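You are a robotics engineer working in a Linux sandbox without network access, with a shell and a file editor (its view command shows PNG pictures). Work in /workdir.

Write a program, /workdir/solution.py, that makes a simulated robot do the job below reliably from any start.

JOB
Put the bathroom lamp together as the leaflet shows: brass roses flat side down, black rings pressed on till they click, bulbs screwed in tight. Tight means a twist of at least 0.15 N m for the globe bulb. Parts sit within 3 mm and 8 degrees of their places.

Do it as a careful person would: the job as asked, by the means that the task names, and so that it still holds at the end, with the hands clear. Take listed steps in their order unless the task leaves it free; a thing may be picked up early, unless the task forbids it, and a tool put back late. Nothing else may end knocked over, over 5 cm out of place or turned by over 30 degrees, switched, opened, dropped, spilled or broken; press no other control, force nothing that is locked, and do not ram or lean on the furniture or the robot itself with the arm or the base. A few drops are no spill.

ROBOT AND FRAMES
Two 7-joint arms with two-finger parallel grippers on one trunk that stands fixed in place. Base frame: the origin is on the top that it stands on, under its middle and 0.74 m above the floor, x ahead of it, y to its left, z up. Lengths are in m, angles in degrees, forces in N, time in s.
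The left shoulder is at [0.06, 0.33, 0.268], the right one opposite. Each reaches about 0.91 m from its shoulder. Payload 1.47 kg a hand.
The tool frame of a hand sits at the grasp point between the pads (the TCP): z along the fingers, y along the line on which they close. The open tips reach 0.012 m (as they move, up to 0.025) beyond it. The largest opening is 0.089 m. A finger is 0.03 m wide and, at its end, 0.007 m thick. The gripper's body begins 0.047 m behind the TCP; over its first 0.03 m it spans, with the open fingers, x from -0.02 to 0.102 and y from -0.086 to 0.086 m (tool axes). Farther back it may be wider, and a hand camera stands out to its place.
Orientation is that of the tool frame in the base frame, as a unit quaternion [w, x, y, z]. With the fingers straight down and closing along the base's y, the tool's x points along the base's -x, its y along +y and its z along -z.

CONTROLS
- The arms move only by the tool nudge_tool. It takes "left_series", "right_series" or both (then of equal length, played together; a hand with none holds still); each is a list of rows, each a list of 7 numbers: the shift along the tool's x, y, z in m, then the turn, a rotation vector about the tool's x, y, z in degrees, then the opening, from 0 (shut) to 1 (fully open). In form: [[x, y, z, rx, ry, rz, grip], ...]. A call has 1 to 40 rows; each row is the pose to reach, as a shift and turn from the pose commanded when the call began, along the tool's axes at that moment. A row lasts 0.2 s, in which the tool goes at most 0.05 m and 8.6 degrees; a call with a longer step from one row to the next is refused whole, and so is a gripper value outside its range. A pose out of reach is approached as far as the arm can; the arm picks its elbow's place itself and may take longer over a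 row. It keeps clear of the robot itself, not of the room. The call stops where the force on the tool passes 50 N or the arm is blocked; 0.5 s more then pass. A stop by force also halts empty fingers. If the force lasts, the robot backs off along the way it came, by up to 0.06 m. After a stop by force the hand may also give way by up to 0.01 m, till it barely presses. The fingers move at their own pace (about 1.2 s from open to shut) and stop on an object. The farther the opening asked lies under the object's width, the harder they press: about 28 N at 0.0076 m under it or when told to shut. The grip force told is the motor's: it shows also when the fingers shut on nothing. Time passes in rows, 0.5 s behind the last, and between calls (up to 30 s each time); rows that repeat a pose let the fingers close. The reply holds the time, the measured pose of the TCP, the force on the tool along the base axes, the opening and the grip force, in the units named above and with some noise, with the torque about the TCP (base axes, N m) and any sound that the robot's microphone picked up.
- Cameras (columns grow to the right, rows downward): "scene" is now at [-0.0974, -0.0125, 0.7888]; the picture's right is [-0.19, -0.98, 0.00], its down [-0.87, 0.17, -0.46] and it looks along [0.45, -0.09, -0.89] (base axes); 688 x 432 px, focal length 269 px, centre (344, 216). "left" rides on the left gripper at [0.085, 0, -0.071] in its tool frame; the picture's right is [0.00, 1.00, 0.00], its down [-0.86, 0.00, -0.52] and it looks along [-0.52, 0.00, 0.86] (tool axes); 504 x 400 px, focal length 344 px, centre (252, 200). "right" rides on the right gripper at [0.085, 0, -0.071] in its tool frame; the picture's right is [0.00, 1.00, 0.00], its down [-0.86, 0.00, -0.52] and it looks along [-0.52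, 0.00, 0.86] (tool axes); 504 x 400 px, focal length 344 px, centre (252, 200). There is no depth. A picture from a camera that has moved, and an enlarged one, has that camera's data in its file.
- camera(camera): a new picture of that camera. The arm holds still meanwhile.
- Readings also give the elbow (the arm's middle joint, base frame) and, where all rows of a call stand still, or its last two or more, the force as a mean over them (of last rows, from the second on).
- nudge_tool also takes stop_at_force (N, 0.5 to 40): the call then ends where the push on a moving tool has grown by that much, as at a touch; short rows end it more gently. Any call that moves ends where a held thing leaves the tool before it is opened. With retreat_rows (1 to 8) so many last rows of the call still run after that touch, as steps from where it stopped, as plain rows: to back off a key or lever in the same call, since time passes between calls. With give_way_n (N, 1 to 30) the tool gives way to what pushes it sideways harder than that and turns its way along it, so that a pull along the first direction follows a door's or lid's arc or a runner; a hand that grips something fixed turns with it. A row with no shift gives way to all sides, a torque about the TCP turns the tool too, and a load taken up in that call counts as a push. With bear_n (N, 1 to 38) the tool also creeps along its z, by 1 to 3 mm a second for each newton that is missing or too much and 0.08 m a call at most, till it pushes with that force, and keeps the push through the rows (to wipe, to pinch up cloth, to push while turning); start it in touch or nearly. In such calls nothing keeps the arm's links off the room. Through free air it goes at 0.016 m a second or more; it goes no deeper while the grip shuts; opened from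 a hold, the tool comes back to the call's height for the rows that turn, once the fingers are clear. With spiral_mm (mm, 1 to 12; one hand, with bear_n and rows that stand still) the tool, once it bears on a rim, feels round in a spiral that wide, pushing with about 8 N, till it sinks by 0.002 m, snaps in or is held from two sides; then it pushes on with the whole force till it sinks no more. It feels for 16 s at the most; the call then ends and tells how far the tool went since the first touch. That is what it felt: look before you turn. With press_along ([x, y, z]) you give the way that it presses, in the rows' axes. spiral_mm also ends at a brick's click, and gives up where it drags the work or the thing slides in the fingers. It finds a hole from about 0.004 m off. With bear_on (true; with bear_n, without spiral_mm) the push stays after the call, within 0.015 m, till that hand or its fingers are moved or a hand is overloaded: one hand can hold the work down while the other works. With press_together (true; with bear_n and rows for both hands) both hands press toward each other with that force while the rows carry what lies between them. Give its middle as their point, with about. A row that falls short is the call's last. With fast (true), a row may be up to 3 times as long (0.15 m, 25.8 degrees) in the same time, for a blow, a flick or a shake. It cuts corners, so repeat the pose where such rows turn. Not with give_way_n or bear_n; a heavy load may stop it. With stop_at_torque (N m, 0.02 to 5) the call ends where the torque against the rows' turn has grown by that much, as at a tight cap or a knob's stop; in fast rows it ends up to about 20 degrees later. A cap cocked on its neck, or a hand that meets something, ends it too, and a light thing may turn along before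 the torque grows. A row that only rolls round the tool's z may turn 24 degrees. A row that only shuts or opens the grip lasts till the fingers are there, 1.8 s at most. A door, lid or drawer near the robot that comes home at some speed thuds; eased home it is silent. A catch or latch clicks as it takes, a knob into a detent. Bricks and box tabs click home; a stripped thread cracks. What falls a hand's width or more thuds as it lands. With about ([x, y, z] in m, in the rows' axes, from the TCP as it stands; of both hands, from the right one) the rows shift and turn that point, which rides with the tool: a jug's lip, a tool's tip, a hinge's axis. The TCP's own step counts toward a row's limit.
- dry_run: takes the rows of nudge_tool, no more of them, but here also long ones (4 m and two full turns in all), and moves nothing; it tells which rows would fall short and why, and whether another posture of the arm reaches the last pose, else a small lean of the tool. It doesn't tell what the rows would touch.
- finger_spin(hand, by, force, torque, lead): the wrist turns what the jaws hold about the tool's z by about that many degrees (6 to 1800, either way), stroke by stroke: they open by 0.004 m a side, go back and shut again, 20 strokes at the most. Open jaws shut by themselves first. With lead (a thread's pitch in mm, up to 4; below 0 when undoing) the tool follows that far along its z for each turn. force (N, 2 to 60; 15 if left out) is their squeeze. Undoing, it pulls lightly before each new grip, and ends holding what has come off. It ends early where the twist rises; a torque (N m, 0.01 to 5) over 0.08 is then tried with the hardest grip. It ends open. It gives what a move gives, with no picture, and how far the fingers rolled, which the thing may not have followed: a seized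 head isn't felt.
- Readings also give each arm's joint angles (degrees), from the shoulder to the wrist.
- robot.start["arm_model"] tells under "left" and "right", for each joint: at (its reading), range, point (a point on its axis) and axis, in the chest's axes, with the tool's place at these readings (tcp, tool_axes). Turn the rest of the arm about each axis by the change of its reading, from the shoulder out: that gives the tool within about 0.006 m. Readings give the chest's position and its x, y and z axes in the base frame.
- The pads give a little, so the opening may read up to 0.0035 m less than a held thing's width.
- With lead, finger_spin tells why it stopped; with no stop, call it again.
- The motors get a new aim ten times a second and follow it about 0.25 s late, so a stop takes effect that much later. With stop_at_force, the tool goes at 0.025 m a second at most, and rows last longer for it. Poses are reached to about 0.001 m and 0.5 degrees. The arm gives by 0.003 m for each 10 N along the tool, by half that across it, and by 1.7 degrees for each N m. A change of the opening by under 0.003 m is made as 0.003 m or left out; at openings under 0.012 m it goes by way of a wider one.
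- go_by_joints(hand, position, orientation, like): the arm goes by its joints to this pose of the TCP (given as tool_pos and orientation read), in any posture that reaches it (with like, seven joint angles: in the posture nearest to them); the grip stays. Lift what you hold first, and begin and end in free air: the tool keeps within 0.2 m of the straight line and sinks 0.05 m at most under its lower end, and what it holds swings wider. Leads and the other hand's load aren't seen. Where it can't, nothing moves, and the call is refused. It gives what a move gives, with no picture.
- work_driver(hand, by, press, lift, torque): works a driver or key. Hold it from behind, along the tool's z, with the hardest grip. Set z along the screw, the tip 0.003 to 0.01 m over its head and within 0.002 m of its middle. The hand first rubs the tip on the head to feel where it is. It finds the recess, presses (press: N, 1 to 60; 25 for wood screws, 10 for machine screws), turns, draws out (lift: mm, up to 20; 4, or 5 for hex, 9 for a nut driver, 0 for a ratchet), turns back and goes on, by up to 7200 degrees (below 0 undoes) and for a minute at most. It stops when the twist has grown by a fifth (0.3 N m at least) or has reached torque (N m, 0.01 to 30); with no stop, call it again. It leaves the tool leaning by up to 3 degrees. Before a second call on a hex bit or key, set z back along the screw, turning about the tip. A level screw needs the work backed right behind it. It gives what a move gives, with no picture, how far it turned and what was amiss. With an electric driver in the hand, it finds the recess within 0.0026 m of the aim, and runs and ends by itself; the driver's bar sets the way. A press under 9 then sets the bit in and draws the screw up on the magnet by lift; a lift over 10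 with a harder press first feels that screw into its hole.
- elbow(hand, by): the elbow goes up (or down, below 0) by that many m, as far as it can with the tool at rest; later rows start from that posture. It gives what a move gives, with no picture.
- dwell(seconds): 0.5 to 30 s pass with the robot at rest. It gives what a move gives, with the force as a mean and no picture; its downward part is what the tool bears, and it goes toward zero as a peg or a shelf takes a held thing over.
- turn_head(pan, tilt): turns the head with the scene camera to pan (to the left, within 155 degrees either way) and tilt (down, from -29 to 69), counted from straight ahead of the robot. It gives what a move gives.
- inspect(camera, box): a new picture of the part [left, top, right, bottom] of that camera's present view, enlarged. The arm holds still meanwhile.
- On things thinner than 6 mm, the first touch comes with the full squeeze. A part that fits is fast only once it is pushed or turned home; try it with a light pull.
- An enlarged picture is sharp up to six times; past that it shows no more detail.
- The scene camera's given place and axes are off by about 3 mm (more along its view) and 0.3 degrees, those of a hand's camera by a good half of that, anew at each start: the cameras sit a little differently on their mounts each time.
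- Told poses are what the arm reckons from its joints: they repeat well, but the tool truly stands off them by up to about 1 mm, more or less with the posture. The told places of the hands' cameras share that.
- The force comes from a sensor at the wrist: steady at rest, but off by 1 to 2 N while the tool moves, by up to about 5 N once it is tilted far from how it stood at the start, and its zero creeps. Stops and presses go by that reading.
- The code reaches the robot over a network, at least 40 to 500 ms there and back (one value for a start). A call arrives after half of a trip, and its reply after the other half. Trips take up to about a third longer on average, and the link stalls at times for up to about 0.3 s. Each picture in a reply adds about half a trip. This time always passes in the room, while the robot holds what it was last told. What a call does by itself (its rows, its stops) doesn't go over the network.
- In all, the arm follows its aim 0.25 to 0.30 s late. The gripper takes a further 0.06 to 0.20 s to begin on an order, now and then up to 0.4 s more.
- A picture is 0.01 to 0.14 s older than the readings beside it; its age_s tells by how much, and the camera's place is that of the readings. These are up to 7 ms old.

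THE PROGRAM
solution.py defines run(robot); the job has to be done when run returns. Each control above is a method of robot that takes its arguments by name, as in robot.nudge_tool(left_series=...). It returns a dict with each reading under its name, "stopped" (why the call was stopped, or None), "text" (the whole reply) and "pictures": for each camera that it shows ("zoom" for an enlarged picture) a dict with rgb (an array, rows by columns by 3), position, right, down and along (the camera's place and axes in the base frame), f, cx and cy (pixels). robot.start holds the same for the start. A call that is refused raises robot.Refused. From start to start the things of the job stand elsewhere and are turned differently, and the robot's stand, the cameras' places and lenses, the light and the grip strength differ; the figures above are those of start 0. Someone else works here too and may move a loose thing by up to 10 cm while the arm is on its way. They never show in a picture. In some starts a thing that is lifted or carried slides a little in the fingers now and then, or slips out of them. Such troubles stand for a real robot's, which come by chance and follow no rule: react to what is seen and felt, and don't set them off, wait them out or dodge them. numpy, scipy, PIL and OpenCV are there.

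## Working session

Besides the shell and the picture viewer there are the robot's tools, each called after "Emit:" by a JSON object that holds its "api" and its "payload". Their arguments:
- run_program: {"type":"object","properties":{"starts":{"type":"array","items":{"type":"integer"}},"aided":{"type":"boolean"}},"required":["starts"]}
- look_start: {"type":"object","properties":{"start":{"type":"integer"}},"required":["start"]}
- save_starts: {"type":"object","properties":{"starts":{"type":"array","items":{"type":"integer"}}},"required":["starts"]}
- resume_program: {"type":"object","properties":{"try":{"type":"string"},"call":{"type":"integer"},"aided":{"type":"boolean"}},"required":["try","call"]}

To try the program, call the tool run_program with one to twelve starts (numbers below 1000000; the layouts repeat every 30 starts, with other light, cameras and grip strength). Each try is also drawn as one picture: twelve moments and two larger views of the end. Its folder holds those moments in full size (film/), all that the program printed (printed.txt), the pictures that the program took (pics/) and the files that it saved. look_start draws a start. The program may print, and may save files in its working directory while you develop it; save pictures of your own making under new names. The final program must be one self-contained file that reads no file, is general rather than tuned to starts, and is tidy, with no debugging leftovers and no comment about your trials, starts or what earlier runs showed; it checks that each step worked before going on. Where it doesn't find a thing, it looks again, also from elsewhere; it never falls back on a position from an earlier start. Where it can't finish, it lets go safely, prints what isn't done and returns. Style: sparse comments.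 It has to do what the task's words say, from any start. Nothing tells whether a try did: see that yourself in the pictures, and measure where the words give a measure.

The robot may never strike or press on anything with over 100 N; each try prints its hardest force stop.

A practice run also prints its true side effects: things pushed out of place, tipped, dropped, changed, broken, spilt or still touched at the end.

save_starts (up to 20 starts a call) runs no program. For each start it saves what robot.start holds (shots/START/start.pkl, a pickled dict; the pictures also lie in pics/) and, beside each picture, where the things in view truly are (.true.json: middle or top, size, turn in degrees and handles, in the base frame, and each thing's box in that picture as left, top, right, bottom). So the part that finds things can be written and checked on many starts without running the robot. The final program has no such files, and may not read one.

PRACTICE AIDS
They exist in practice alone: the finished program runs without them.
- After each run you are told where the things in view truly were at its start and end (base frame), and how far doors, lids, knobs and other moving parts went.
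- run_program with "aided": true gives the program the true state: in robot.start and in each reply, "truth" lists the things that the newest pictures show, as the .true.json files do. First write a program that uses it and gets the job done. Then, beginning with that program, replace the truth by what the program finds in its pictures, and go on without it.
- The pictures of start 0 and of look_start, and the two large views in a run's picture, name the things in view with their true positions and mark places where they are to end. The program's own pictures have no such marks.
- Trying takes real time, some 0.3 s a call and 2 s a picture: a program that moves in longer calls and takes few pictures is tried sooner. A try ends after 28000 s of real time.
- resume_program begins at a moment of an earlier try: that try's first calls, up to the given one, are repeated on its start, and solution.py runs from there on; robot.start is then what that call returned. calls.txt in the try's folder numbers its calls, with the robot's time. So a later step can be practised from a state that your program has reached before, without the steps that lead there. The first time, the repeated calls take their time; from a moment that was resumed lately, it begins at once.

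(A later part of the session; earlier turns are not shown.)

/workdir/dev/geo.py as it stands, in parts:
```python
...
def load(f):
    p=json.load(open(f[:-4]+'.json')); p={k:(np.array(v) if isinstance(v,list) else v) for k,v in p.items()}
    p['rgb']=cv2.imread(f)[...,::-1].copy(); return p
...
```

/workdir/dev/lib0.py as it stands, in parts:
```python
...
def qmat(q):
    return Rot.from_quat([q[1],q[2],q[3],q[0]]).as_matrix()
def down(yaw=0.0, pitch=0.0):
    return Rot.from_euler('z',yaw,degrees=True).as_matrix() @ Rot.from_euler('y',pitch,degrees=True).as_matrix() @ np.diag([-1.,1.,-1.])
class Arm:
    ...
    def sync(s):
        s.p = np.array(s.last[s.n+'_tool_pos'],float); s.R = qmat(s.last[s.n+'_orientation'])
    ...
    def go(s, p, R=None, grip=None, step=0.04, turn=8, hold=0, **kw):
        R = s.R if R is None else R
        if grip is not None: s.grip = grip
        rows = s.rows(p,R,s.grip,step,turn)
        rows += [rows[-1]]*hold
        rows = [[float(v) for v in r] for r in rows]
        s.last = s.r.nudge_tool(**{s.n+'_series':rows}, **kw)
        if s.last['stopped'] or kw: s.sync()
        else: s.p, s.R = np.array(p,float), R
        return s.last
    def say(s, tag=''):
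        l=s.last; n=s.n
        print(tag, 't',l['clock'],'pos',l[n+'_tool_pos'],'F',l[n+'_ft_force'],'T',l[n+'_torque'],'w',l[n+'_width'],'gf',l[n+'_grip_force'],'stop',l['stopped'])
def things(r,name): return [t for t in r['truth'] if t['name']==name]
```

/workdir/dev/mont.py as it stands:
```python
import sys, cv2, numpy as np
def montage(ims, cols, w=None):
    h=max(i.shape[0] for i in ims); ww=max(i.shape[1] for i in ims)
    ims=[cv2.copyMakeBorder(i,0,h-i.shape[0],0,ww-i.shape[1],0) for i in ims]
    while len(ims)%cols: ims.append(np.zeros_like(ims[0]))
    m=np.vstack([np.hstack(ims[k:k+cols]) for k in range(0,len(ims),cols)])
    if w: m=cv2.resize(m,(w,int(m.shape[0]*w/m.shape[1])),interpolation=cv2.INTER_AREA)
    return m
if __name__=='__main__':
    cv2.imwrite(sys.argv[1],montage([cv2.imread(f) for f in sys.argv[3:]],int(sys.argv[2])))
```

Emit:
{"api": "run_program", "payload": {"starts": [0], "aided": true}}

```text
start 0: the program ran to its end; ended at 19 s after 56 calls; force stops 0; side effects: none; picture: runs/005_start0/film.png
truly, at the start (base frame, m): lamp bar middle [0.268, -0.031, 0.035], turned 86.0 degrees; lamp rose middle [0.187, 0.274, 0.012], turned -89.0 degrees; fluted sleeve middle [0.185, 0.359, 0.018], turned -89.0 degrees; lamp rose middle [0.275, 0.276, 0.012], turned -89.0 degrees; fluted sleeve middle [0.273, 0.361, 0.018], turned -89.0 degrees; lamp rose middle [0.363, 0.278, 0.012], turned -89.0 degrees; fluted sleeve middle [0.361, 0.363, 0.018], turned -89.0 degrees; locking ring middle [0.187, -0.321, 0.01], turned -86.0 degrees; globe bulb middle [0.193, -0.406, 0.045], turned -86.0 degrees; locking ring middle [0.275, -0.315, 0.01], turned -86.0 degrees; globe bulb middle [0.281, -0.4, 0.045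], turned -86.0 degrees; locking ring middle [0.362, -0.309, 0.01], turned -86.0 degrees; globe bulb middle [0.368, -0.394, 0.045], turned -86.0 degrees; bathroom lamp leaflet middle [0.492, -0.012, 0.133], turned -89.0 degrees; blue bulb tray middle [0.278, -0.36, 0.011], turned -86.0 degrees; blue sleeve tray middle [0.274, 0.316, 0.006], turned -89.0 degrees
truly, at the end (base frame, m): lamp bar middle [0.268, -0.031, 0.035], turned 86.0 degrees; lamp rose middle [0.187, 0.274, 0.012], turned -89.0 degrees; fluted sleeve middle [0.185, 0.359, 0.018], turned -89.0 degrees; lamp rose middle [0.275, 0.276, 0.012], turned -89.0 degrees; fluted sleeve middle [0.273, 0.361, 0.018], turned -89.0 degrees; lamp rose middle [0.363, 0.278, 0.012], turned -89.0 degrees; fluted sleeve middle [0.361, 0.363, 0.018], turned -89.0 degrees; locking ring middle [0.187, -0.321, 0.01], turned -86.0 degrees; globe bulb middle [0.193, -0.406, 0.045], turned -86.0 degrees; locking ring middle [0.275, -0.315, 0.01], turned -86.0 degrees; globe bulb middle [0.281, -0.4, 0.045], turned -86.0 degrees; locking ring middle [0.362, -0.309, 0.01], turned -86.0 degrees; globe bulb middle [0.368, -0.394, 0.045], turned -86.0 degrees; blue sleeve tray middle [0.274, 0.316, 0.006], turned -89.0 degrees; blue bulb tray middle [0.278, -0.36, 0.011], turned -86.0 degrees; bathroom lamp leaflet middle [0.492, -0.012, 0.133], turned -89.0 degrees
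bout the base axes)
right (0.193, -0.406, 0.07) 179 right hand would fall short: row 1, 2, 3 (row 1: joint 2, 7 at its end (1 is at the shoulder); short by 0.079 m and 106.0 degrees; another posture of the arm reaches the last pose)
right (0.193, -0.406, 0.07) -179 right hand would fall short: row 3 (row 3: joint 2, 4 at its end (1 is at the shoulder); short by 0.01 m and 0.0 degrees; another posture of the arm reaches the last pose)
right (0.182, -0.33, 0.07) 0 right hand would fall short: row 2, 3 (row 2: the arm would meet the robot's body; short by 0.063 m and 0.0 degrees; no clear posture reaches the last pose from here; it does with the tool turned by [0.0, 30.0, 0.0] degrees about the base axes)
right (0.182, -0.33, 0.07) 45 right hand would fall short: row 2, 3 (row 2: the arm would meet the robot's body; short by 0.007 m and 0.0 degrees; no clear posture reaches the last pose from here)
right (0.182, -0.33, 0.07) -45 right hand would fall short: row 2, 3 (row 2: the arm would meet the robot's body; short by 0.006 m and 0.0 degrees; no clear posture reaches the last pose from here)
right (0.182, -0.33, 0.07) 90 right hand would fall short: row 1, 2, 3 (row 1: joint 2, 7 at its end (1 is at the shoulder); short by 0.016 m and 16.0 degrees; no clear posture reaches the last pose from here)
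right (0.182, -0.33, 0.07) -90 right hand would fall short: row 2, 3 (row 2: the arm would meet the robot's body; short by 0.03 m and 0.0 degrees; no clear posture reaches the last pose from here)
right (0.182, -0.33, 0.07) 135 right hand would fall short: row 1, 2, 3 (row 1: joint 2, 7 at its end (1 is at the shoulder); short by 0.036 m and 59.0 degrees; no clear posture reaches the last pose from here)
right (0.182, -0.33, 0.07) -135 right hand would fall short: row 3 (row 3: joint 2, 4 at its end (1 is at the shoulder); short by 0.05 m and 0.0 degrees; no clear posture reaches the last pose from here)
right (0.182, -0.33, 0.07) 179 right hand would fall short: row 1, 2, 3 (row 1: joint 2, 7 at its end (1 is at the shoulder); short by 0.047 m and 101.0 degrees; no clear posture reaches the last pose from here; it does with the tool turned by [-10.0, 11.0, 0.0] degrees about the base axes)
right (0.182, -0.33, 0.07) -179 right hand would fall short: row 2, 3 (row 2: the arm would meet the robot's body; short by 0.007 m and 0.0 degrees; no clear posture reaches the last pose from here; it does with the tool turned by [-11.0, 10.0, 0.0] degrees about the base axes)
```

```bash
cd /workdir; sed -e 's/hand would fall short//; s/(1 is at the shoulder)//; s/no clear posture reaches the last pose from here/NOPOSTURE/; s/another posture of the arm reaches the last pose/OTHER OK/; s/degrees about the base axes//; s/it does with the tool turned by/LEAN/' runs/005_start0/printed.txt | cut -c1-230
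```

```text
[32.1, -37.8, -21.7, 144.2, -13.6, 71.9, -161.0] [65.3, -53.2, -44.2, 142.1, -34.4, 82.9, -140.3]
{'stopped': None, 'text': "left : row 2, 3 (row 2: the arm would meet the robot's body; short by 0.058 m and 0.0 degrees; NOPOSTURE; LEAN [-21.0, 21.0, 0.0] )", 'left hand would fall short': "row 2, 3 (row 2: the arm would meet th
left (0.185, 0.359, 0.03) 0 left : row 2, 3 (row 2: the arm would meet the robot's body; short by 0.058 m and 0.0 degrees; NOPOSTURE; LEAN [-21.0, 21.0, 0.0] )
left (0.185, 0.359, 0.03) 45 left : row 2, 3 (row 2: the arm would meet the robot's body; short by 0.017 m and 0.0 degrees; NOPOSTURE; LEAN [0.0, 15.0, 0.0] )
left (0.185, 0.359, 0.03) -45 left : row 2, 3 (row 2: the arm would meet the robot's body; short by 0.014 m and 0.0 degrees; NOPOSTURE)
left (0.185, 0.359, 0.03) 90 left : row 2, 3 (row 2: the arm would meet the robot's body; short by 0.034 m and 0.0 degrees; NOPOSTURE)
left (0.185, 0.359, 0.03) -90 left : row 1, 2, 3 (row 1: joint 2, 7 at its end ; short by 0.023 m and 20.0 degrees; NOPOSTURE)
left (0.185, 0.359, 0.03) 135 left : row 3 (row 3: the arm would meet the robot's body; short by 0.128 m and 0.0 degrees; NOPOSTURE)
left (0.185, 0.359, 0.03) -135 left : row 1, 2, 3 (row 1: joint 2, 7 at its end ; short by 0.045 m and 61.0 degrees; OTHER OK)
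left (0.185, 0.359, 0.03) 179 left : row 3 (row 3: the arm would meet the robot's body; short by 0.11 m and 0.0 degrees; NOPOSTURE; LEAN [-15.0, 0.0, 0.0] )
left (0.185, 0.359, 0.03) -179 left : row 1, 2, 3 (row 1: joint 2, 7 at its end ; short by 0.057 m and 103.0 degrees; NOPOSTURE; LEAN [-15.0, 0.0, 0.0] )
left (0.187, 0.274, 0.03) 0 left : row 2, 3 (row 2: the arm would meet the robot's body; short by 0.022 m and 0.0 degrees; NOPOSTURE; LEAN [11.0, 11.0, 0.0] )
left (0.187, 0.274, 0.03) 45 left : row 2, 3 (row 2: the arm would meet the robot's body; short by 0.015 m and 0.0 degrees; NOPOSTURE; LEAN [-21.0, 21.0, 0.0] )
left (0.187, 0.274, 0.03) -45 left : row 2, 3 (row 2: the arm would meet the robot's body; short by 0.028 m and 0.0 degrees; NOPOSTURE; LEAN [0.0, 30.0, 0.0] )
left (0.187, 0.274, 0.03) 90 left : row 3 (row 3: the arm would meet the robot's body; short by 0.12 m and 0.0 degrees; NOPOSTURE; LEAN [0.0, 15.0, 0.0] )
left (0.187, 0.274, 0.03) -90 left : row 1, 2, 3 (row 1: joint 2, 7 at its end ; short by 0.005 m and 6.0 degrees; NOPOSTURE; LEAN [0.0, 15.0, 0.0] )
left (0.187, 0.274, 0.03) 135 left : row 3 (row 3: joint 2, 4 at its end ; short by 0.071 m and 0.0 degrees; OTHER OK)
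left (0.187, 0.274, 0.03) -135 left : row 1, 2, 3 (row 1: joint 2, 7 at its end ; short by 0.031 m and 51.0 degrees; NOPOSTURE; LEAN [21.0, 21.0, 0.0] )
left (0.187, 0.274, 0.03) 179 left : row 3 (row 3: joint 2, 4 at its end ; short by 0.071 m and 0.0 degrees; OTHER OK)
left (0.187, 0.274, 0.03) -179 left : row 1, 2, 3 (row 1: joint 2, 7 at its end ; short by 0.044 m and 95.0 degrees; OTHER OK)
left (0.182, 0.33, 0.03) 0 left : row 2, 3 (row 2: the arm would meet the robot's body; short by 0.06 m and 0.0 degrees; NOPOSTURE)
left (0.182, 0.33, 0.03) 45 left : row 2, 3 (row 2: the arm would meet the robot's body; short by 0.01 m and 0.0 degrees; NOPOSTURE)
left (0.182, 0.33, 0.03) -45 left : row 2, 3 (row 2: the arm would meet the robot's body; short by 0.006 m and 0.0 degrees; NOPOSTURE)
left (0.182, 0.33, 0.03) 90 left : row 2, 3 (row 2: the arm would meet the robot's body; short by 0.037 m and 0.0 degrees; NOPOSTURE)
left (0.182, 0.33, 0.03) -90 left : row 1, 2, 3 (row 1: joint 2, 7 at its end ; short by 0.016 m and 16.0 degrees; NOPOSTURE)
left (0.182, 0.33, 0.03) 135 left : row 3 (row 3: joint 2, 4 at its end ; short by 0.09 m and 0.0 degrees; NOPOSTURE)
left (0.182, 0.33, 0.03) -135 left : row 1, 2, 3 (row 1: joint 2, 7 at its end ; short by 0.036 m and 59.0 degrees; NOPOSTURE)
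left (0.182, 0.33, 0.03) 179 left : row 3 (row 3: the arm would meet the robot's body; short by 0.167 m and 0.0 degrees; NOPOSTURE; LEAN [-10.0, 11.0, 0.0] )
left (0.182, 0.33, 0.03) -179 left : row 1, 2, 3 (row 1: joint 2, 7 at its end ; short by 0.047 m and 101.0 degrees; NOPOSTURE; LEAN [-11.0, 10.0, 0.0] )
right (0.187, -0.321, 0.03) 0 right : row 2, 3 (row 2: the arm would meet the robot's body; short by 0.058 m and 0.0 degrees; NOPOSTURE; LEAN [0.0, 30.0, 0.0] )
right (0.187, -0.321, 0.03) 45 right : row 2, 3 (row 2: the arm would meet the robot's body; short by 0.008 m and 0.0 degrees; NOPOSTURE; LEAN [0.0, 15.0, 0.0] )
right (0.187, -0.321, 0.03) -45 right : row 3 (row 3: joint 2, 4 at its end ; short by 0.085 m and 0.0 degrees; NOPOSTURE)
right (0.187, -0.321, 0.03) 90 right : row 1, 2, 3 (row 1: joint 2, 7 at its end ; short by 0.014 m and 15.0 degrees; NOPOSTURE)
right (0.187, -0.321, 0.03) -90 right : row 2, 3 (row 2: the arm would meet the robot's body; short by 0.038 m and 0.0 degrees; NOPOSTURE)
right (0.187, -0.321, 0.03) 135 right : row 1, 2, 3 (row 1: joint 2, 7 at its end ; short by 0.035 m and 57.0 degrees; NOPOSTURE)
right (0.187, -0.321, 0.03) -135 right : row 3 (row 3: joint 2, 4 at its end ; short by 0.085 m and 0.0 degrees; OTHER OK)
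right (0.187, -0.321, 0.03) 179 right : row 1, 2, 3 (row 1: joint 2, 7 at its end ; short by 0.046 m and 100.0 degrees; NOPOSTURE; LEAN [-15.0, 0.0, 0.0] )
right (0.187, -0.321, 0.03) -179 right : row 3 (row 3: the arm would meet the robot's body; short by 0.113 m and 0.0 degrees; NOPOSTURE; LEAN [-15.0, 0.0, 0.0] )
right (0.193, -0.406, 0.07) 0 right : row 2, 3 (row 2: the arm would meet the robot's body; short by 0.006 m and 0.0 degrees; OTHER OK)
right (0.193, -0.406, 0.07) 45 right : row 2, 3 (row 2: the arm would meet the robot's body; short by 0.005 m and 0.0 degrees; NOPOSTURE; LEAN [-11.0, 11.0, 0.0] )
right (0.193, -0.406, 0.07) -45 right : row 2, 3 (row 2: the arm would meet the robot's body; short by 0.028 m and 0.0 degrees; NOPOSTURE; LEAN [0.0, 15.0, 0.0] )
right (0.193, -0.406, 0.07) 90 right : row 1, 2, 3 (row 1: joint 2, 7 at its end ; short by 0.04 m and 27.0 degrees; OTHER OK)
right (0.193, -0.406, 0.07) -90 right : row 3 (row 3: joint 2, 4 at its end ; short by 0.01 m and 0.0 degrees; OTHER OK)
right (0.193, -0.406, 0.07) 135 right : row 1, 2, 3 (row 1: joint 2, 7 at its end ; short by 0.065 m and 66.0 degrees; OTHER OK)
right (0.193, -0.406, 0.07) -135 right : row 3 (row 3: the arm would meet the robot's body; short by 0.037 m and 0.0 degrees; NOPOSTURE; LEAN [11.0, 11.0, 0.0] )
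right (0.193, -0.406, 0.07) 179 right : row 1, 2, 3 (row 1: joint 2, 7 at its end ; short by 0.079 m and 106.0 degrees; OTHER OK)
right (0.193, -0.406, 0.07) -179 right : row 3 (row 3: joint 2, 4 at its end ; short by 0.01 m and 0.0 degrees; OTHER OK)
right (0.182, -0.33, 0.07) 0 right : row 2, 3 (row 2: the arm would meet the robot's body; short by 0.063 m and 0.0 degrees; NOPOSTURE; LEAN [0.0, 30.0, 0.0] )
right (0.182, -0.33, 0.07) 45 right : row 2, 3 (row 2: the arm would meet the robot's body; short by 0.007 m and 0.0 degrees; NOPOSTURE)
right (0.182, -0.33, 0.07) -45 right : row 2, 3 (row 2: the arm would meet the robot's body; short by 0.006 m and 0.0 degrees; NOPOSTURE)
right (0.182, -0.33, 0.07) 90 right : row 1, 2, 3 (row 1: joint 2, 7 at its end ; short by 0.016 m and 16.0 degrees; NOPOSTURE)
right (0.182, -0.33, 0.07) -90 right : row 2, 3 (row 2: the arm would meet the robot's body; short by 0.03 m and 0.0 degrees; NOPOSTURE)
right (0.182, -0.33, 0.07) 135 right : row 1, 2, 3 (row 1: joint 2, 7 at its end ; short by 0.036 m and 59.0 degrees; NOPOSTURE)
right (0.182, -0.33, 0.07) -135 right : row 3 (row 3: joint 2, 4 at its end ; short by 0.05 m and 0.0 degrees; NOPOSTURE)
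right (0.182, -0.33, 0.07) 179 right : row 1, 2, 3 (row 1: joint 2, 7 at its end ; short by 0.047 m and 101.0 degrees; NOPOSTURE; LEAN [-10.0, 11.0, 0.0] )
right (0.182, -0.33, 0.07) -179 right : row 2, 3 (row 2: the arm would meet the robot's body; short by 0.007 m and 0.0 degrees; NOPOSTURE; LEAN [-11.0, 10.0, 0.0] )
```

```bash
cd /workdir; cat > dev/layouts.py <<'E'
import json, numpy as np
def layout(i):
    out={}
    for cam in ('scene','left','right'):
        for t in json.load(open(f'/workdir/shots/{i}/pics/000_{cam}.true.json'))['things']:
            l=out.setdefault(t['name'],[])
            if not any(x['centre']==t['centre'] for x in l): l.append(t)
    return out
if __name__=='__main__':
  for i in range(30):
    d=layout(i); s=f'{i:2d} '
    for n in ('lamp rose','fluted sleeve','locking ring','globe bulb'):
        c=min((np.array(t['centre'][:2]) for t in d[n]),key=lambda c:c[0])
        sg=np.sign(c[1])
        own=np.hypot(c[0]-.06,c[1]-.33*sg); oth=np.hypot(c[0]-.06,c[1]+.33*sg)
        s+=f"| {n[-6:]} {c[0]:.3f} {c[1]:+.3f} {own:.3f}{'*' if own<0.17 else ' '}{oth:.3f} "
    b=d['lamp bar'][0]; u=np.array([np.cos(np.radians(b['yaw'])),np.sin(np.radians(b['yaw']))])
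    S=[np.array(b['centre'][:2])+k*.11*u for k in(-1,1)]
    lf=d['bathroom lamp leaflet'][0]['centre'][0]-0.0965
    print(s,'| sock xmin %.3f gap %.3f'%(min(c[0] for c in S), lf-max(c[0] for c in S)), 'ymax %.2f'%max(abs(c[1]) for c in S))
E
python3 dev/layouts.py
```

```text
 0 | p rose 0.187 +0.274 0.139*0.617 | sleeve 0.185 +0.359 0.128*0.700 | g ring 0.187 -0.321 0.127*0.663 | e bulb 0.193 -0.406 0.153*0.748  | sock xmin 0.260 gap 0.120 ymax 0.14
 1 | p rose 0.267 +0.316 0.207 0.678 | sleeve 0.253 +0.400 0.205 0.755 | g ring 0.237 -0.254 0.193 0.610 | e bulb 0.225 -0.338 0.165*0.688  | sock xmin 0.320 gap 0.128 ymax 0.15
 2 | p rose 0.263 +0.387 0.211 0.745 | sleeve 0.269 +0.472 0.253 0.829 | g ring 0.237 -0.215 0.211 0.573 | e bulb 0.241 -0.300 0.183 0.655  | sock xmin 0.309 gap 0.112 ymax 0.20
 3 | p rose 0.192 +0.165 0.211 0.512 | sleeve 0.183 +0.250 0.147*0.593 | g ring 0.188 -0.401 0.146*0.742 | e bulb 0.192 -0.485 0.204 0.826  | sock xmin 0.237 gap 0.091 ymax 0.23
 4 | p rose 0.199 +0.210 0.184 0.558 | sleeve 0.196 +0.295 0.140*0.640 | g ring 0.219 -0.366 0.163*0.714 | e bulb 0.217 -0.451 0.198 0.797  | sock xmin 0.253 gap 0.078 ymax 0.19
 5 | p rose 0.215 +0.271 0.166*0.621 | sleeve 0.204 +0.355 0.146*0.700 | g ring 0.192 -0.314 0.133*0.657 | e bulb 0.191 -0.399 0.148*0.741  | sock xmin 0.183 gap 0.085 ymax 0.09
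 6 | p rose 0.182 +0.150 0.217 0.495 | sleeve 0.182 +0.235 0.155*0.578 | g ring 0.214 -0.418 0.177 0.764 | e bulb 0.219 -0.502 0.234 0.847  | sock xmin 0.295 gap 0.095 ymax 0.20
 7 | p rose 0.291 +0.389 0.238 0.755 | sleeve 0.296 +0.474 0.276 0.838 | g ring 0.302 -0.200 0.275 0.583 | e bulb 0.296 -0.284 0.240 0.658  | sock xmin 0.319 gap 0.082 ymax 0.19
 8 | p rose 0.300 +0.257 0.251 0.634 | sleeve 0.298 +0.342 0.238 0.713 | g ring 0.293 -0.301 0.235 0.673 | e bulb 0.294 -0.386 0.241 0.753  | sock xmin 0.256 gap 0.080 ymax 0.06
 9 | p rose 0.199 +0.339 0.139*0.683 | sleeve 0.203 +0.424 0.171 0.767 | g ring 0.219 -0.259 0.174 0.610 | e bulb 0.214 -0.344 0.155*0.691  | sock xmin 0.177 gap 0.087 ymax 0.13
10 | p rose 0.315 +0.279 0.260 0.660 | sleeve 0.317 +0.364 0.259 0.740 | g ring 0.315 -0.299 0.257 0.679 | e bulb 0.312 -0.384 0.258 0.757  | sock xmin 0.252 gap 0.088 ymax 0.08
11 | p rose 0.320 +0.222 0.282 0.610 | sleeve 0.309 +0.307 0.250 0.684 | g ring 0.284 -0.349 0.225 0.715 | e bulb 0.286 -0.434 0.249 0.797  | sock xmin 0.347 gap 0.113 ymax 0.20
12 | p rose 0.285 +0.396 0.234 0.760 | sleeve 0.298 +0.480 0.281 0.844 | g ring 0.282 -0.185 0.265 0.561 | e bulb 0.282 -0.270 0.230 0.640  | sock xmin 0.260 gap 0.083 ymax 0.18
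13 | p rose 0.197 +0.271 0.149*0.616 | sleeve 0.199 +0.356 0.141*0.700 | g ring 0.185 -0.299 0.129*0.641 | e bulb 0.178 -0.383 0.129*0.723  | sock xmin 0.260 gap 0.100 ymax 0.12
14 | p rose 0.250 +0.275 0.198 0.634 | sleeve 0.340 +0.358 0.281 0.743 | g ring 0.232 -0.285 0.178 0.639 | e bulb 0.232 -0.370 0.177 0.721  | sock xmin 0.304 gap 0.125 ymax 0.12
15 | p rose 0.205 +0.312 0.146*0.658 | sleeve 0.195 +0.396 0.150*0.738 | g ring 0.275 -0.256 0.227 0.624 | e bulb 0.187 -0.342 0.128*0.684  | sock xmin 0.250 gap 0.159 ymax 0.14
16 | p rose 0.297 +0.210 0.266 0.590 | sleeve 0.292 +0.295 0.235 0.667 | g ring 0.287 -0.380 0.232 0.745 | e bulb 0.301 -0.464 0.276 0.830  | sock xmin 0.409 gap 0.085 ymax 0.15
17 | p rose 0.293 +0.285 0.237 0.658 | sleeve 0.297 +0.370 0.240 0.739 | g ring 0.309 -0.318 0.249 0.694 | e bulb 0.311 -0.403 0.261 0.775  | sock xmin 0.373 gap 0.106 ymax 0.15
18 | p rose 0.182 +0.350 0.124*0.691 | sleeve 0.182 +0.435 0.161*0.775 | g ring 0.185 -0.210 0.173 0.554 | e bulb 0.188 -0.294 0.133*0.637  | sock xmin 0.185 gap 0.109 ymax 0.16
19 | p rose 0.272 +0.269 0.221 0.635 | sleeve 0.261 +0.353 0.202 0.712 | g ring 0.252 -0.301 0.194 0.660 | e bulb 0.251 -0.386 0.199 0.741  | sock xmin 0.216 gap 0.094 ymax 0.10
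20 | p rose 0.234 +0.317 0.174 0.670 | sleeve 0.218 +0.400 0.173 0.747 | g ring 0.232 -0.245 0.192 0.600 | e bulb 0.227 -0.330 0.167*0.681  | sock xmin 0.363 gap 0.100 ymax 0.12
21 | p rose 0.219 +0.317 0.160*0.666 | sleeve 0.211 +0.401 0.167*0.746 | g ring 0.203 -0.251 0.163*0.598 | e bulb 0.289 -0.338 0.229 0.706  | sock xmin 0.278 gap 0.135 ymax 0.12
22 | p rose 0.184 +0.290 0.130*0.632 | sleeve 0.194 +0.374 0.141*0.717 | g ring 0.212 -0.314 0.153*0.662 | e bulb 0.207 -0.399 0.162*0.744  | sock xmin 0.155 gap 0.090 ymax 0.07
23 | p rose 0.190 +0.278 0.140*0.622 | sleeve 0.196 +0.363 0.140*0.706 | g ring 0.184 -0.301 0.127*0.643 | e bulb 0.187 -0.385 0.138*0.726  | sock xmin 0.238 gap 0.163 ymax 0.15
24 | p rose 0.261 +0.317 0.201 0.678 | sleeve 0.250 +0.402 0.203 0.756 | g ring 0.253 -0.259 0.206 0.620 | e bulb 0.342 -0.344 0.282 0.731  | sock xmin 0.236 gap 0.105 ymax 0.13
25 | p rose 0.196 +0.227 0.171 0.573 | sleeve 0.198 +0.312 0.139*0.657 | g ring 0.184 -0.377 0.133*0.718 | e bulb 0.195 -0.462 0.189 0.803  | sock xmin 0.249 gap 0.088 ymax 0.17
26 | p rose 0.208 +0.258 0.165*0.606 | sleeve 0.207 +0.343 0.148*0.689 | g ring 0.275 -0.314 0.216 0.679 | e bulb 0.266 -0.399 0.217 0.758  | sock xmin 0.288 gap 0.079 ymax 0.12
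27 | p rose 0.257 +0.162 0.259 0.530 | sleeve 0.248 +0.247 0.206 0.607 | g ring 0.235 -0.423 0.198 0.773 | e bulb 0.245 -0.507 0.256 0.857  | sock xmin 0.341 gap 0.129 ymax 0.20
28 | p rose 0.299 +0.265 0.248 0.641 | sleeve 0.298 +0.350 0.239 0.720 | g ring 0.283 -0.327 0.223 0.694 | e bulb 0.295 -0.411 0.249 0.777  | sock xmin 0.307 gap 0.117 ymax 0.15
29 | p rose 0.199 +0.383 0.149*0.726 | sleeve 0.203 +0.468 0.199 0.811 | g ring 0.221 -0.216 0.197 0.569 | e bulb 0.220 -0.301 0.163*0.651  | sock xmin 0.146 gap 0.080 ymax 0.19
```

```bash
cd /workdir; cat >> dev/lib0.py <<'E'
def tipext(w):
    s=0.035465-(0.0888-w)/2
    return 0.012+np.sqrt(0.055**2-s*s)-0.042039
def G(w): return float(np.clip(w/0.0888,0,1))
def zoom_at(robot,cam,pic,X,half):
    d=np.array(X)-pic['position']; z=d@pic['along']
    u=pic['cx']+pic['f']*(d@pic['right'])/z; v=pic['cy']+pic['f']*(d@pic['down'])/z
    h=pic['f']*half/z
    return robot.inspect(camera=cam,box=[int(max(0,u-1.26*h)),int(max(0,v-h)),int(min(504,u+1.26*h)),int(min(400,v+h))])
def extra(r):
    t=r['text']
    return [l for l in t.split('\n') if not l.startswith(('left','right','chest','clock'))]
E
cat > dev/e3.py <<'E'
def run(robot):
    L=Arm(robot,'left'); R=Arm(robot,'right'); st=robot.start
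    bar=things(st,'lamp bar')[0]; S=np.array(bar['centre'][:2])
    L.go([0.38,0.30,0.25],down()); R.go([0.38,-0.30,0.25],down())
    R.go([0.30,-0.24,0.20],down(55,0)); R.go([0.30,-0.22,0.14],down(60,-40))
    side=robot.camera(camera='right')['pictures']['right']
    zoom_at(robot,'right',side,[*S,0.05],0.06)
    for name,w,ztip,zseat in (('lamp rose',0.052,0.0065,0.02),('fluted sleeve',0.038,0.014,0.033)):
        c=sorted(things(st,name),key=lambda t:t['centre'][0])[1]['centre']
        zg=ztip+tipext(w)
        L.go([c[0],c[1],0.12],down(),G(w+0.016)); 
        L.go([c[0],c[1],zg],step=0.02); L.say('at')
        robot.camera(camera='left')
        L.go(L.p,grip=G(w-0.008)); L.say('shut'); print(extra(L.last))
        robot.camera(camera='left')
        L.go([c[0],c[1],zg+0.075]); L.say('up')
        L.go([*S,zg+0.075]); L.say('over')
        robot.camera(camera='left'); zoom_at(robot,'right',side,[*S,0.07],0.06)
        L.go([*S,zg+zseat-0.005-0.005],step=0.005,stop_at_force=5); L.say('down'); print(extra(L.last))
        robot.camera(camera='left'); zoom_at(robot,'right',side,[*S,0.05],0.06)
        L.go(L.p,grip=G(w+0.012)); L.say('open'); print(extra(L.last))
        L.go([*S,0.12]); robot.camera(camera='left'); zoom_at(robot,'right',side,[*S,0.05],0.06)
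        print(things(L.last,name))
    L.go([0.36,0.20,0.2],down()); L.go([0.30,0.18,0.20],down(-55,0)); L.go([0.30,0.15,0.14],down(-60,-40))
    side=robot.camera(camera='left')['pictures']['left']
    R.go([0.36,-0.25,0.20],down())
    name,w='locking ring',0.04
    c=sorted(things(st,name),key=lambda t:t['centre'][0])[1]['centre']
    zg=0.007+tipext(w)
    R.go([c[0],c[1],0.14],down(),G(w+0.014)); 
    R.go([c[0],c[1],zg],step=0.02); R.say('at')
    R.go(R.p,grip=G(w-0.008)); R.say('shut'); robot.camera(camera='right')
    R.go([c[0],c[1],zg+0.085]); R.go([*S,zg+0.085]); R.say('over')
    robot.camera(camera='right'); zoom_at(robot,'left',side,[*S,0.07],0.04)
    R.go([*S,zg+0.045],step=0.005,stop_at_force=3); R.say('down'); print(extra(R.last))
    robot.camera(camera='right'); zoom_at(robot,'left',side,[*S,0.07],0.04)
    for k in range(14):
        R.go(R.p-[0,0,0.001],hold=1); R.say('push'); print(extra(R.last), [t for t in things(R.last,name) if t['centre'][2]>0.03])
        if R.last['right_ft_force'][2]>35: break
    robot.camera(camera='right'); zoom_at(robot,'left',side,[*S,0.07],0.04)
    R.go(R.p,grip=G(w+0.012)); R.go([*S,0.14]); robot.camera(camera='right'); zoom_at(robot,'left',side,[*S,0.06],0.04)
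    print(things(R.last,name))
E
cat dev/lib0.py dev/e3.py > solution.py
```

```text
(no output)
```

Emit:
{"api": "run_program", "payload": {"starts": [17], "aided": true}}

```text
start 17: the program ran to its end; ended at 72 s after 74 calls; force stops 0; side effects: none; picture: runs/006_start17/film.png
truly, at the start (base frame, m): lamp bar middle [0.39, -0.04, 0.035], turned -81.0 degrees; lamp rose middle [0.293, 0.285, 0.012], turned -93.0 degrees; fluted sleeve middle [0.297, 0.37, 0.018], turned -93.0 degrees; lamp rose middle [0.381, 0.281, 0.012], turned -93.0 degrees; fluted sleeve middle [0.385, 0.366, 0.018], turned -93.0 degrees; lamp rose middle [0.469, 0.277, 0.012], turned -93.0 degrees; fluted sleeve middle [0.473, 0.362, 0.018], turned -93.0 degrees; locking ring middle [0.309, -0.318, 0.01], turned -89.0 degrees; globe bulb middle [0.311, -0.403, 0.045], turned -89.0 degrees; locking ring middle [0.397, -0.316, 0.01], turned -89.0 degrees; globe bulb middle [0.399, -0.401, 0.045], turned -89.0 degrees; locking ring middle [0.485, -0.314, 0.01], turned -89.0 degrees; globe bulb middle [0.487, -0.399, 0.045], turned -89.0 degrees; bathroom lamp leaflet middle [0.61, -0.02, 0.133], turned -92.0 degrees; blue bulb tray middle [0.398, -0.361, 0.011], turned -89.0 degrees; blue sleeve tray middle [0.383, 0.321, 0.006], turned -93.0 degrees
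truly, at the end (base frame, m): lamp bar middle [0.39, -0.038, 0.035], turned -81.0 degrees; lamp rose middle [0.391, -0.038, 0.031], turned -92.0 degrees; fluted sleeve middle [0.391, -0.038, 0.05], turned -82.0 degrees; lamp rose middle [0.469, 0.277, 0.012], turned -93.0 degrees; fluted sleeve middle [0.473, 0.362, 0.018], turned -93.0 degrees; locking ring middle [0.309, -0.318, 0.01], turned -89.0 degrees; globe bulb middle [0.311, -0.403, 0.045], turned -89.0 degrees; locking ring middle [0.397, -0.316, 0.01], turned -89.0 degrees; globe bulb middle [0.399, -0.401, 0.045], turned -89.0 degrees; locking ring middle [0.485, -0.314, 0.01], turned -89.0 degrees; globe bulb middle [0.487, -0.399, 0.045], turned -89.0 degrees; bathroom lamp leaflet middle [0.61, -0.02, 0.133], turned -92.0 degrees; blue sleeve tray middle [0.383, 0.321, 0.006], turned -93.0 degrees; blue bulb tray middle [0.398, -0.361, 0.011], turned -89.0 degrees
, 0.02, -0.02] w 0.0319 gf 0.0 stop None
down t 54.3 pos [0.3897, -0.0579, 0.091] F [-0.2, -2.0, 1.4] T [-0.02, -0.02, -0.01] w 0.0328 gf 0.1 stop stopped in row 2 (right hand): the force on the tool changed by as much as was asked; the commanded pose now lies on the row's line, as far along as the tool got
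["stopped in row 2 (right hand): the force on the tool changed by as much as was asked; the commanded pose now lies on the row's line, as far along as the tool got"]
push t 55.5 pos [0.3896, -0.0577, 0.0907] F [-0.5, -0.9, 2.5] T [0.01, -0.02, 0.0] w 0.0328 gf 0.1 stop None
[] []
push t 56.4 pos [0.3897, -0.0573, 0.0894] F [0.0, -0.6, 2.7] T [0.02, 0.03, -0.01] w 0.0332 gf 0.1 stop None
[] []
push t 57.4 pos [0.3896, -0.0568, 0.0887] F [-0.3, -0.4, 2.7] T [-0.01, 0.0, 0.0] w 0.0332 gf 0.1 stop None
[] []
push t 58.4 pos [0.3903, -0.0574, 0.0878] F [0.2, -0.7, 2.7] T [0.0, 0.03, -0.01] w 0.0332 gf 0.1 stop None
[] []
push t 59.4 pos [0.3899, -0.0573, 0.0867] F [1.2, -0.7, 2.7] T [-0.01, 0.03, -0.02] w 0.0332 gf 0.0 stop None
[] []
push t 60.4 pos [0.39, -0.0567, 0.0857] F [-0.1, -0.9, 2.9] T [0.01, 0.0, -0.01] w 0.0332 gf 0.0 stop None
[] []
push t 61.4 pos [0.3897, -0.0583, 0.0848] F [0.5, -1.4, 2.6] T [0.04, 0.02, -0.03] w 0.0332 gf 0.1 stop None
[] []
push t 62.4 pos [0.3898, -0.0574, 0.0838] F [-0.3, -1.3, 4.0] T [0.08, 0.06, -0.03] w 0.0332 gf 0.1 stop None
[] []
push t 63.3 pos [0.39, -0.0569, 0.0831] F [-0.3, -1.3, 3.9] T [0.07, 0.05, -0.03] w 0.0332 gf 0.1 stop None
[] []
push t 64.3 pos [0.39, -0.0568, 0.0827] F [0.3, 0.3, 5.1] T [0.13, -0.02, -0.03] w 0.0336 gf 0.1 stop None
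[] []
push t 65.3 pos [0.3899, -0.0565, 0.0821] F [0.3, 0.6, 5.2] T [0.1, -0.01, -0.02] w 0.034 gf 0.5 stop None
[] []
push t 66.3 pos [0.3901, -0.0555, 0.081] F [0.8, 1.3, 5.3] T [0.12, 0.04, -0.04] w 0.034 gf 1.2 stop None
[] []
push t 67.3 pos [0.3903, -0.0553, 0.0801] F [0.5, 2.1, 5.8] T [0.15, 0.03, -0.03] w 0.0344 gf 1.1 stop None
[] []
push t 68.3 pos [0.3903, -0.0552, 0.0798] F [1.8, 2.5, 6.0] T [0.16, 0.04, -0.04] w 0.0344 gf 2.3 stop None
[] []
[{'name': 'locking ring', 'centre': [0.309, -0.318, 0.01], 'size': [0.04, 0.04, 0.01], 'yaw': -89.0, 'tilt': 0, 'foot_top_z': [0.005, 0.016]}, {'name': 'locking ring', 'centre': [0.397, -0.316, 0.01], 'size': [0.04, 0.04, 0.01], 'yaw': -89.0, 'tilt': 0, 'foot_top_z': [0.005, 0.016]}, {'name': 'locking ring', 'centre': [0.485, -0.314, 0.01], 'size': [0.04, 0.04, 0.01], 'yaw': -89.0, 'tilt': 0, 'foot_top_z': [0.005, 0.016]}]
```

```bash
cd /workdir; head -32 runs/006_start17/printed.txt | cut -c1-220; python3 dev/mont.py dev/a.png 4 $(ls runs/006_start17/pics/*.png | grep -v 000_ | head -16); python3 -c "
import cv2; m=cv2.imread('dev/a.png'); cv2.imwrite('dev/a.png',cv2.resize(m,None,fx=.75,fy=.75,interpolation=cv2.INTER_AREA))"
```

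```text
at t 9.7 pos [0.3811, 0.2811, 0.0288] F [-0.3, -0.2, 0.1] T [0.02, -0.05, 0.01] w 0.068 gf 0.1 stop None
shut t 11.7 pos [0.3809, 0.2812, 0.0289] F [-0.3, 0.0, 0.4] T [0.0, -0.03, 0.01] w 0.0527 gf 27.1 stop None
[]
up t 12.8 pos [0.3807, 0.2815, 0.1037] F [0.1, 0.1, -0.6] T [-0.04, 0.0, 0.01] w 0.0527 gf 27.6 stop None
over t 15.9 pos [0.3906, -0.0392, 0.1031] F [0.1, 0.0, -0.2] T [0.0, 0.0, 0.0] w 0.0527 gf 27.1 stop None
down t 19.4 pos [0.3903, -0.0386, 0.0473] F [-0.5, 0.1, 0.6] T [0.03, -0.06, 0.0] w 0.0527 gf 27.3 stop stopped in row 13 (left hand): the force on the tool changed by as much as was asked; the commanded pose now lies on
["stopped in row 13 (left hand): the force on the tool changed by as much as was asked; the commanded pose now lies on the row's line, as far along as the tool got"]
open t 21.5 pos [0.3897, -0.0402, 0.0471] F [-0.1, 0.0, 0.1] T [0.0, -0.03, 0.01] w 0.0636 gf 0.0 stop None
[]
[{'name': 'lamp rose', 'centre': [0.293, 0.285, 0.012], 'size': [0.052, 0.052, 0.013], 'yaw': -93.0, 'tilt': 0, 'foot_top_z': [0.005, 0.018]}, {'name': 'lamp rose', 'centre': [0.39, -0.039, 0.031], 'size': [0.052, 0.052,
at t 27.2 pos [0.3846, 0.3648, 0.0362] F [0.3, 0.3, 0.2] T [-0.05, 0.04, 0.0] w 0.0536 gf 0.0 stop None
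shut t 29.2 pos [0.3851, 0.3647, 0.0364] F [0.0, 0.1, 0.5] T [0.0, 0.0, 0.0] w 0.038 gf 21.8 stop None
[]
up t 30.3 pos [0.3841, 0.365, 0.1118] F [-0.1, 0.1, 0.0] T [-0.02, -0.03, 0.0] w 0.038 gf 22.3 stop None
over t 33.1 pos [0.3892, -0.0414, 0.1127] F [-0.5, 0.4, -0.1] T [-0.06, -0.1, 0.01] w 0.038 gf 21.8 stop None
down t 34.8 pos [0.3898, -0.0414, 0.0997] F [0.0, 0.4, 0.8] T [0.02, -0.01, -0.01] w 0.038 gf 21.4 stop stopped in row 5 (left hand): the force on the tool changed by as much as was asked; the commanded pose now lies on 
["stopped in row 5 (left hand): the force on the tool changed by as much as was asked; the commanded pose now lies on the row's line, as far along as the tool got"]
open t 36.2 pos [0.3898, -0.0413, 0.0995] F [0.0, 0.2, -0.3] T [-0.04, -0.01, -0.01] w 0.05 gf 0.0 stop None
[]
[{'name': 'fluted sleeve', 'centre': [0.297, 0.37, 0.018], 'size': [0.038, 0.038, 0.026], 'yaw': -93.0, 'tilt': 0, 'foot_top_z': [0.005, 0.031]}, {'name': 'fluted sleeve', 'centre': [0.391, -0.039, 0.05], 'size': [0.038,
at t 48.6 pos [0.3803, -0.3447, 0.0618] F [-0.2, -0.4, 0.3] T [0.06, -0.03, -0.01] w 0.054 gf 0.0 stop None
shut t 49.7 pos [0.3804, -0.3447, 0.062] F [0.2, -0.3, 0.0] T [0.05, 0.02, -0.01] w 0.0319 gf 0.0 stop None
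over t 53.0 pos [0.3898, -0.0604, 0.088] F [0.6, -6.1, -2.6] T [-0.06, 0.02, -0.02] w 0.0319 gf 0.0 stop None
down t 54.3 pos [0.3897, -0.0579, 0.091] F [-0.2, -2.0, 1.4] T [-0.02, -0.02, -0.01] w 0.0328 gf 0.1 stop stopped in row 2 (right hand): the force on the tool changed by as much as was asked; the commanded pose now lies 
["stopped in row 2 (right hand): the force on the tool changed by as much as was asked; the commanded pose now lies on the row's line, as far along as the tool got"]
push t 55.5 pos [0.3896, -0.0577, 0.0907] F [-0.5, -0.9, 2.5] T [0.01, -0.02, 0.0] w 0.0328 gf 0.1 stop None
[] []
push t 56.4 pos [0.3897, -0.0573, 0.0894] F [0.0, -0.6, 2.7] T [0.02, 0.03, -0.01] w 0.0332 gf 0.1 stop None
[] []
push t 57.4 pos [0.3896, -0.0568, 0.0887] F [-0.3, -0.4, 2.7] T [-0.01, 0.0, 0.0] w 0.0332 gf 0.1 stop None
[] []
push t 58.4 pos [0.3903, -0.0574, 0.0878] F [0.2, -0.7, 2.7] T [0.0, 0.03, -0.01] w 0.0332 gf 0.1 stop None
```

View /workdir/dev/a.png

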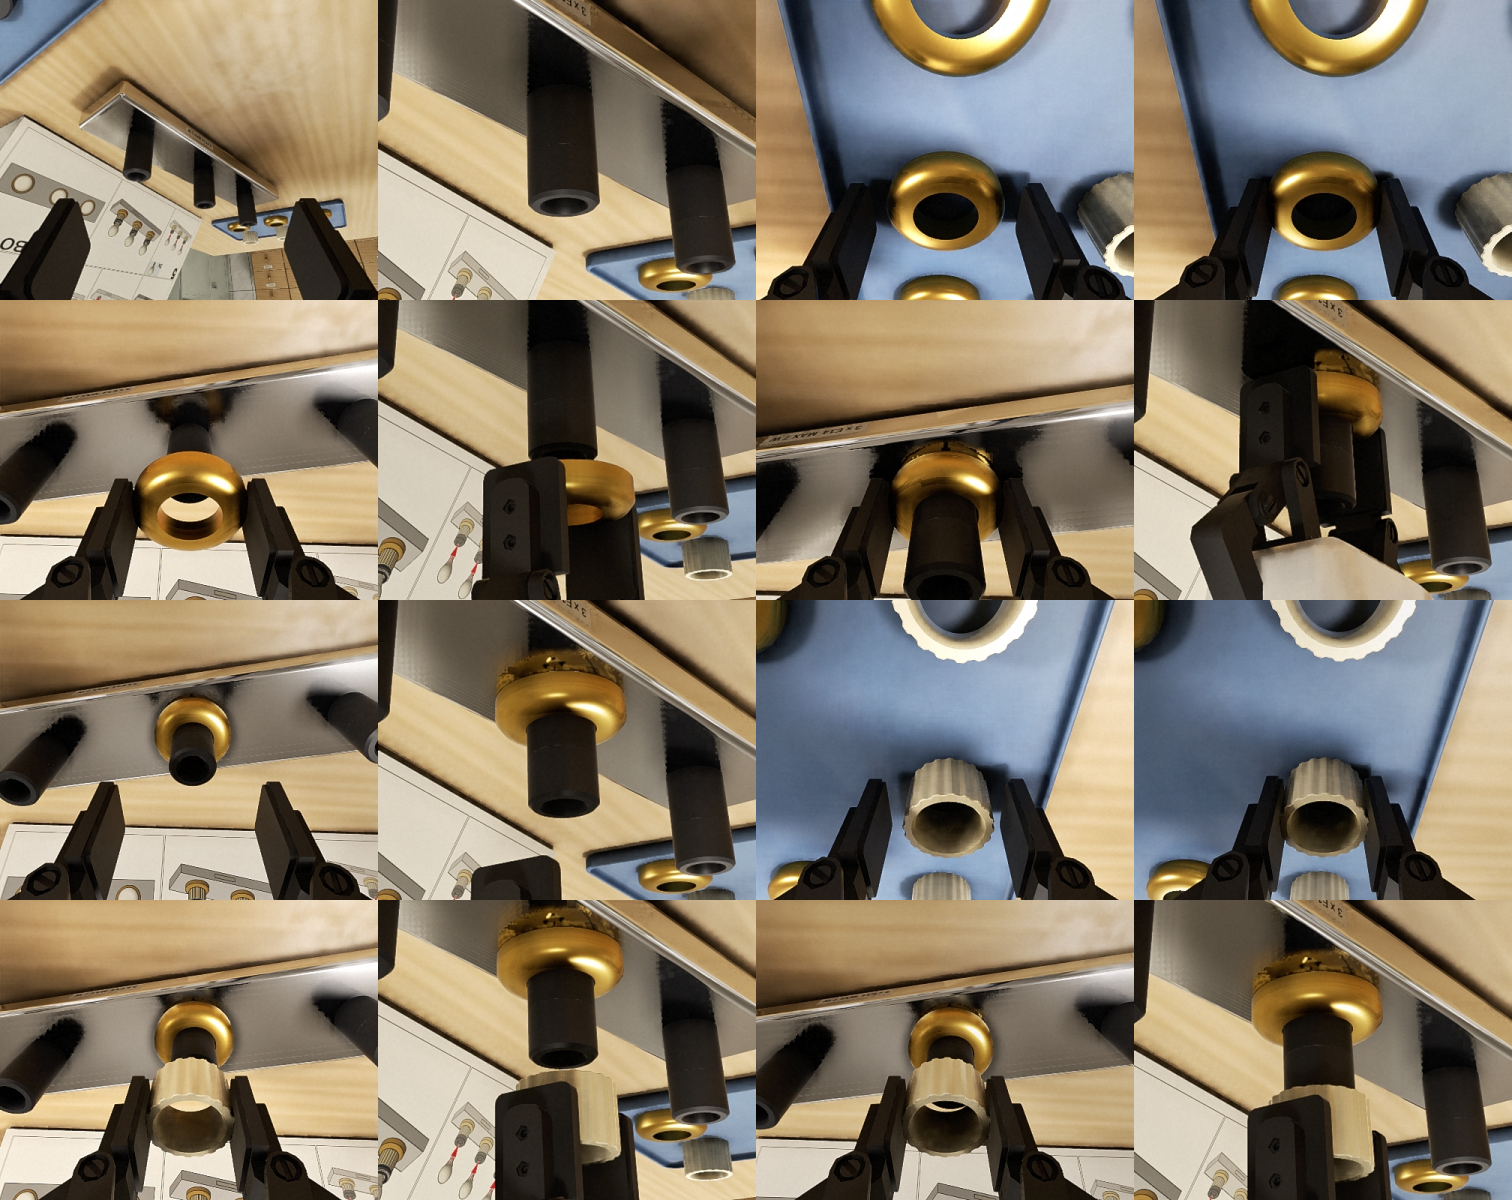

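```bash
cd /workdir; python3 - <<'E'
s=open('dev/lib0.py').read()
s=s.replace("""        else: s.p, s.R = np.array(p,float), R
""","""        else:
            s.p, s.R = np.array(p,float), R
            e=np.linalg.norm(s.p-s.last[s.n+'_tool_pos']); a=Rot.from_matrix(R.T@qmat(s.last[s.n+'_orientation'])).magnitude()
            if (e>0.004 and np.linalg.norm(s.last[s.n+'_ft_force'])<4) or a>0.04: print('SHORT',p,e,a,extra(s.last)); s.sync()
""")
open('dev/lib0.py','w').write(s)
E
cat > dev/e4.py <<'E'
def run(robot):
    L=Arm(robot,'left'); R=Arm(robot,'right'); st=robot.start
    bar=things(st,'lamp bar')[0]; S=np.array(bar['centre'][:2])
    L.go([0.38,0.30,0.25],down()); R.go([0.38,-0.30,0.25],down())
    for name,w,ztip,zseat in (('lamp rose',0.052,0.0065,0.024),('fluted sleeve',0.038,0.014,0.037)):
        c=sorted(things(st,name),key=lambda t:t['centre'][0])[1]['centre']
        zg=ztip+tipext(w)
        L.go([c[0],c[1],0.12],down(),G(w+0.016)); 
        L.go([c[0],c[1],zg],step=0.02); L.say('at')
        L.go(L.p,grip=G(w-0.008)); L.say('shut')
        L.go([c[0],c[1],zg+0.075]); 
        S=np.array(things(L.last,'lamp bar')[0]['centre'][:2])+[0,0.0005]
        L.go([*S,zg+0.075]); L.say('over')
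        L.go([*S,zg+zseat-0.005+0.001],step=0.005); L.say('down'); print(extra(L.last))
        L.go(L.p,grip=G(w+0.012)); L.say('open'); print(extra(L.last))
        L.go([*S,0.12]); r=robot.camera(camera='left')
        print([t for t in things(r,name) if t['centre'][2]>0.025],things(r,'lamp bar'))
    S=np.array(things(r,'lamp bar')[0]['centre'][:2])
    L.go([0.36,0.20,0.2],down()); L.go([0.34,0.15,0.20],down(-55,0)); L.go([0.35,0.12,0.16],down(-70,-35))
    side=robot.camera(camera='left')['pictures']['left']
    R.go([0.36,-0.25,0.20],down())
    name,w='locking ring',0.04
    c=sorted(things(st,name),key=lambda t:t['centre'][0])[1]['centre']
    zg=0.007+tipext(w)
    R.go([c[0],c[1],0.14],down(),G(w+0.014)); 
    R.go([c[0],c[1],zg],step=0.02); R.say('at')
    R.go(R.p,grip=G(w-0.008)); R.say('shut'); robot.camera(camera='right')
    R.go([c[0],c[1],zg+0.085]); R.go([*S,zg+0.085]); R.say('over')
    robot.camera(camera='right'); zoom_at(robot,'left',side,[*S,0.07],0.04)
    R.go([*S,zg+0.045],step=0.005,stop_at_force=3); R.say('down')
    robot.camera(camera='right'); zoom_at(robot,'left',side,[*S,0.07],0.04)
    for k in range(14):
        R.go(R.p-[0,0,0.0015],hold=1); R.say('push'); print(extra(R.last), [(t['centre'],t['tilt'],t['foot_top_z']) for t in things(R.last,name) if t['centre'][2]>0.03])
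        if R.last['right_ft_force'][2]>35: break
    robot.camera(camera='right'); zoom_at(robot,'left',side,[*S,0.07],0.04)
    R.go(R.p+[0,0,0.004]); R.go(R.p,grip=G(w+0.012)); R.go([*S,0.14]); r=robot.camera(camera='right'); zoom_at(robot,'left',side,[*S,0.06],0.04)
    print(things(r,name))
    S=np.array(things(r,'lamp bar')[0]['centre'][:2])
    name,w='globe bulb',0.045
    c=sorted(things(st,name),key=lambda t:t['centre'][0])[1]['centre']
    zg=0.0625+0.008
    R.go([c[0],c[1],0.16],down(),G(w+0.02)); 
    R.go([c[0],c[1],zg],step=0.02); R.say('at')
    R.go(R.p,grip=G(w-0.004)); R.say('shut'); robot.camera(camera='right')
    R.go([c[0],c[1],zg+0.03],step=0.005); R.say('up')
    R.go([c[0],c[1],zg+0.085]); R.go([*S,zg+0.085]); R.say('over')
    robot.camera(camera='right'); zoom_at(robot,'left',side,[*S,0.085],0.05)
    R.go([*S,zg+0.03],step=0.004,stop_at_force=4); R.say('down')
    r=robot.camera(camera='right'); zoom_at(robot,'left',side,[*S,0.085],0.05); print([t for t in things(r,name) if t['centre'][2]>0.05])
E
cat dev/lib0.py dev/e4.py > solution.py
```

```text
(no output)
```

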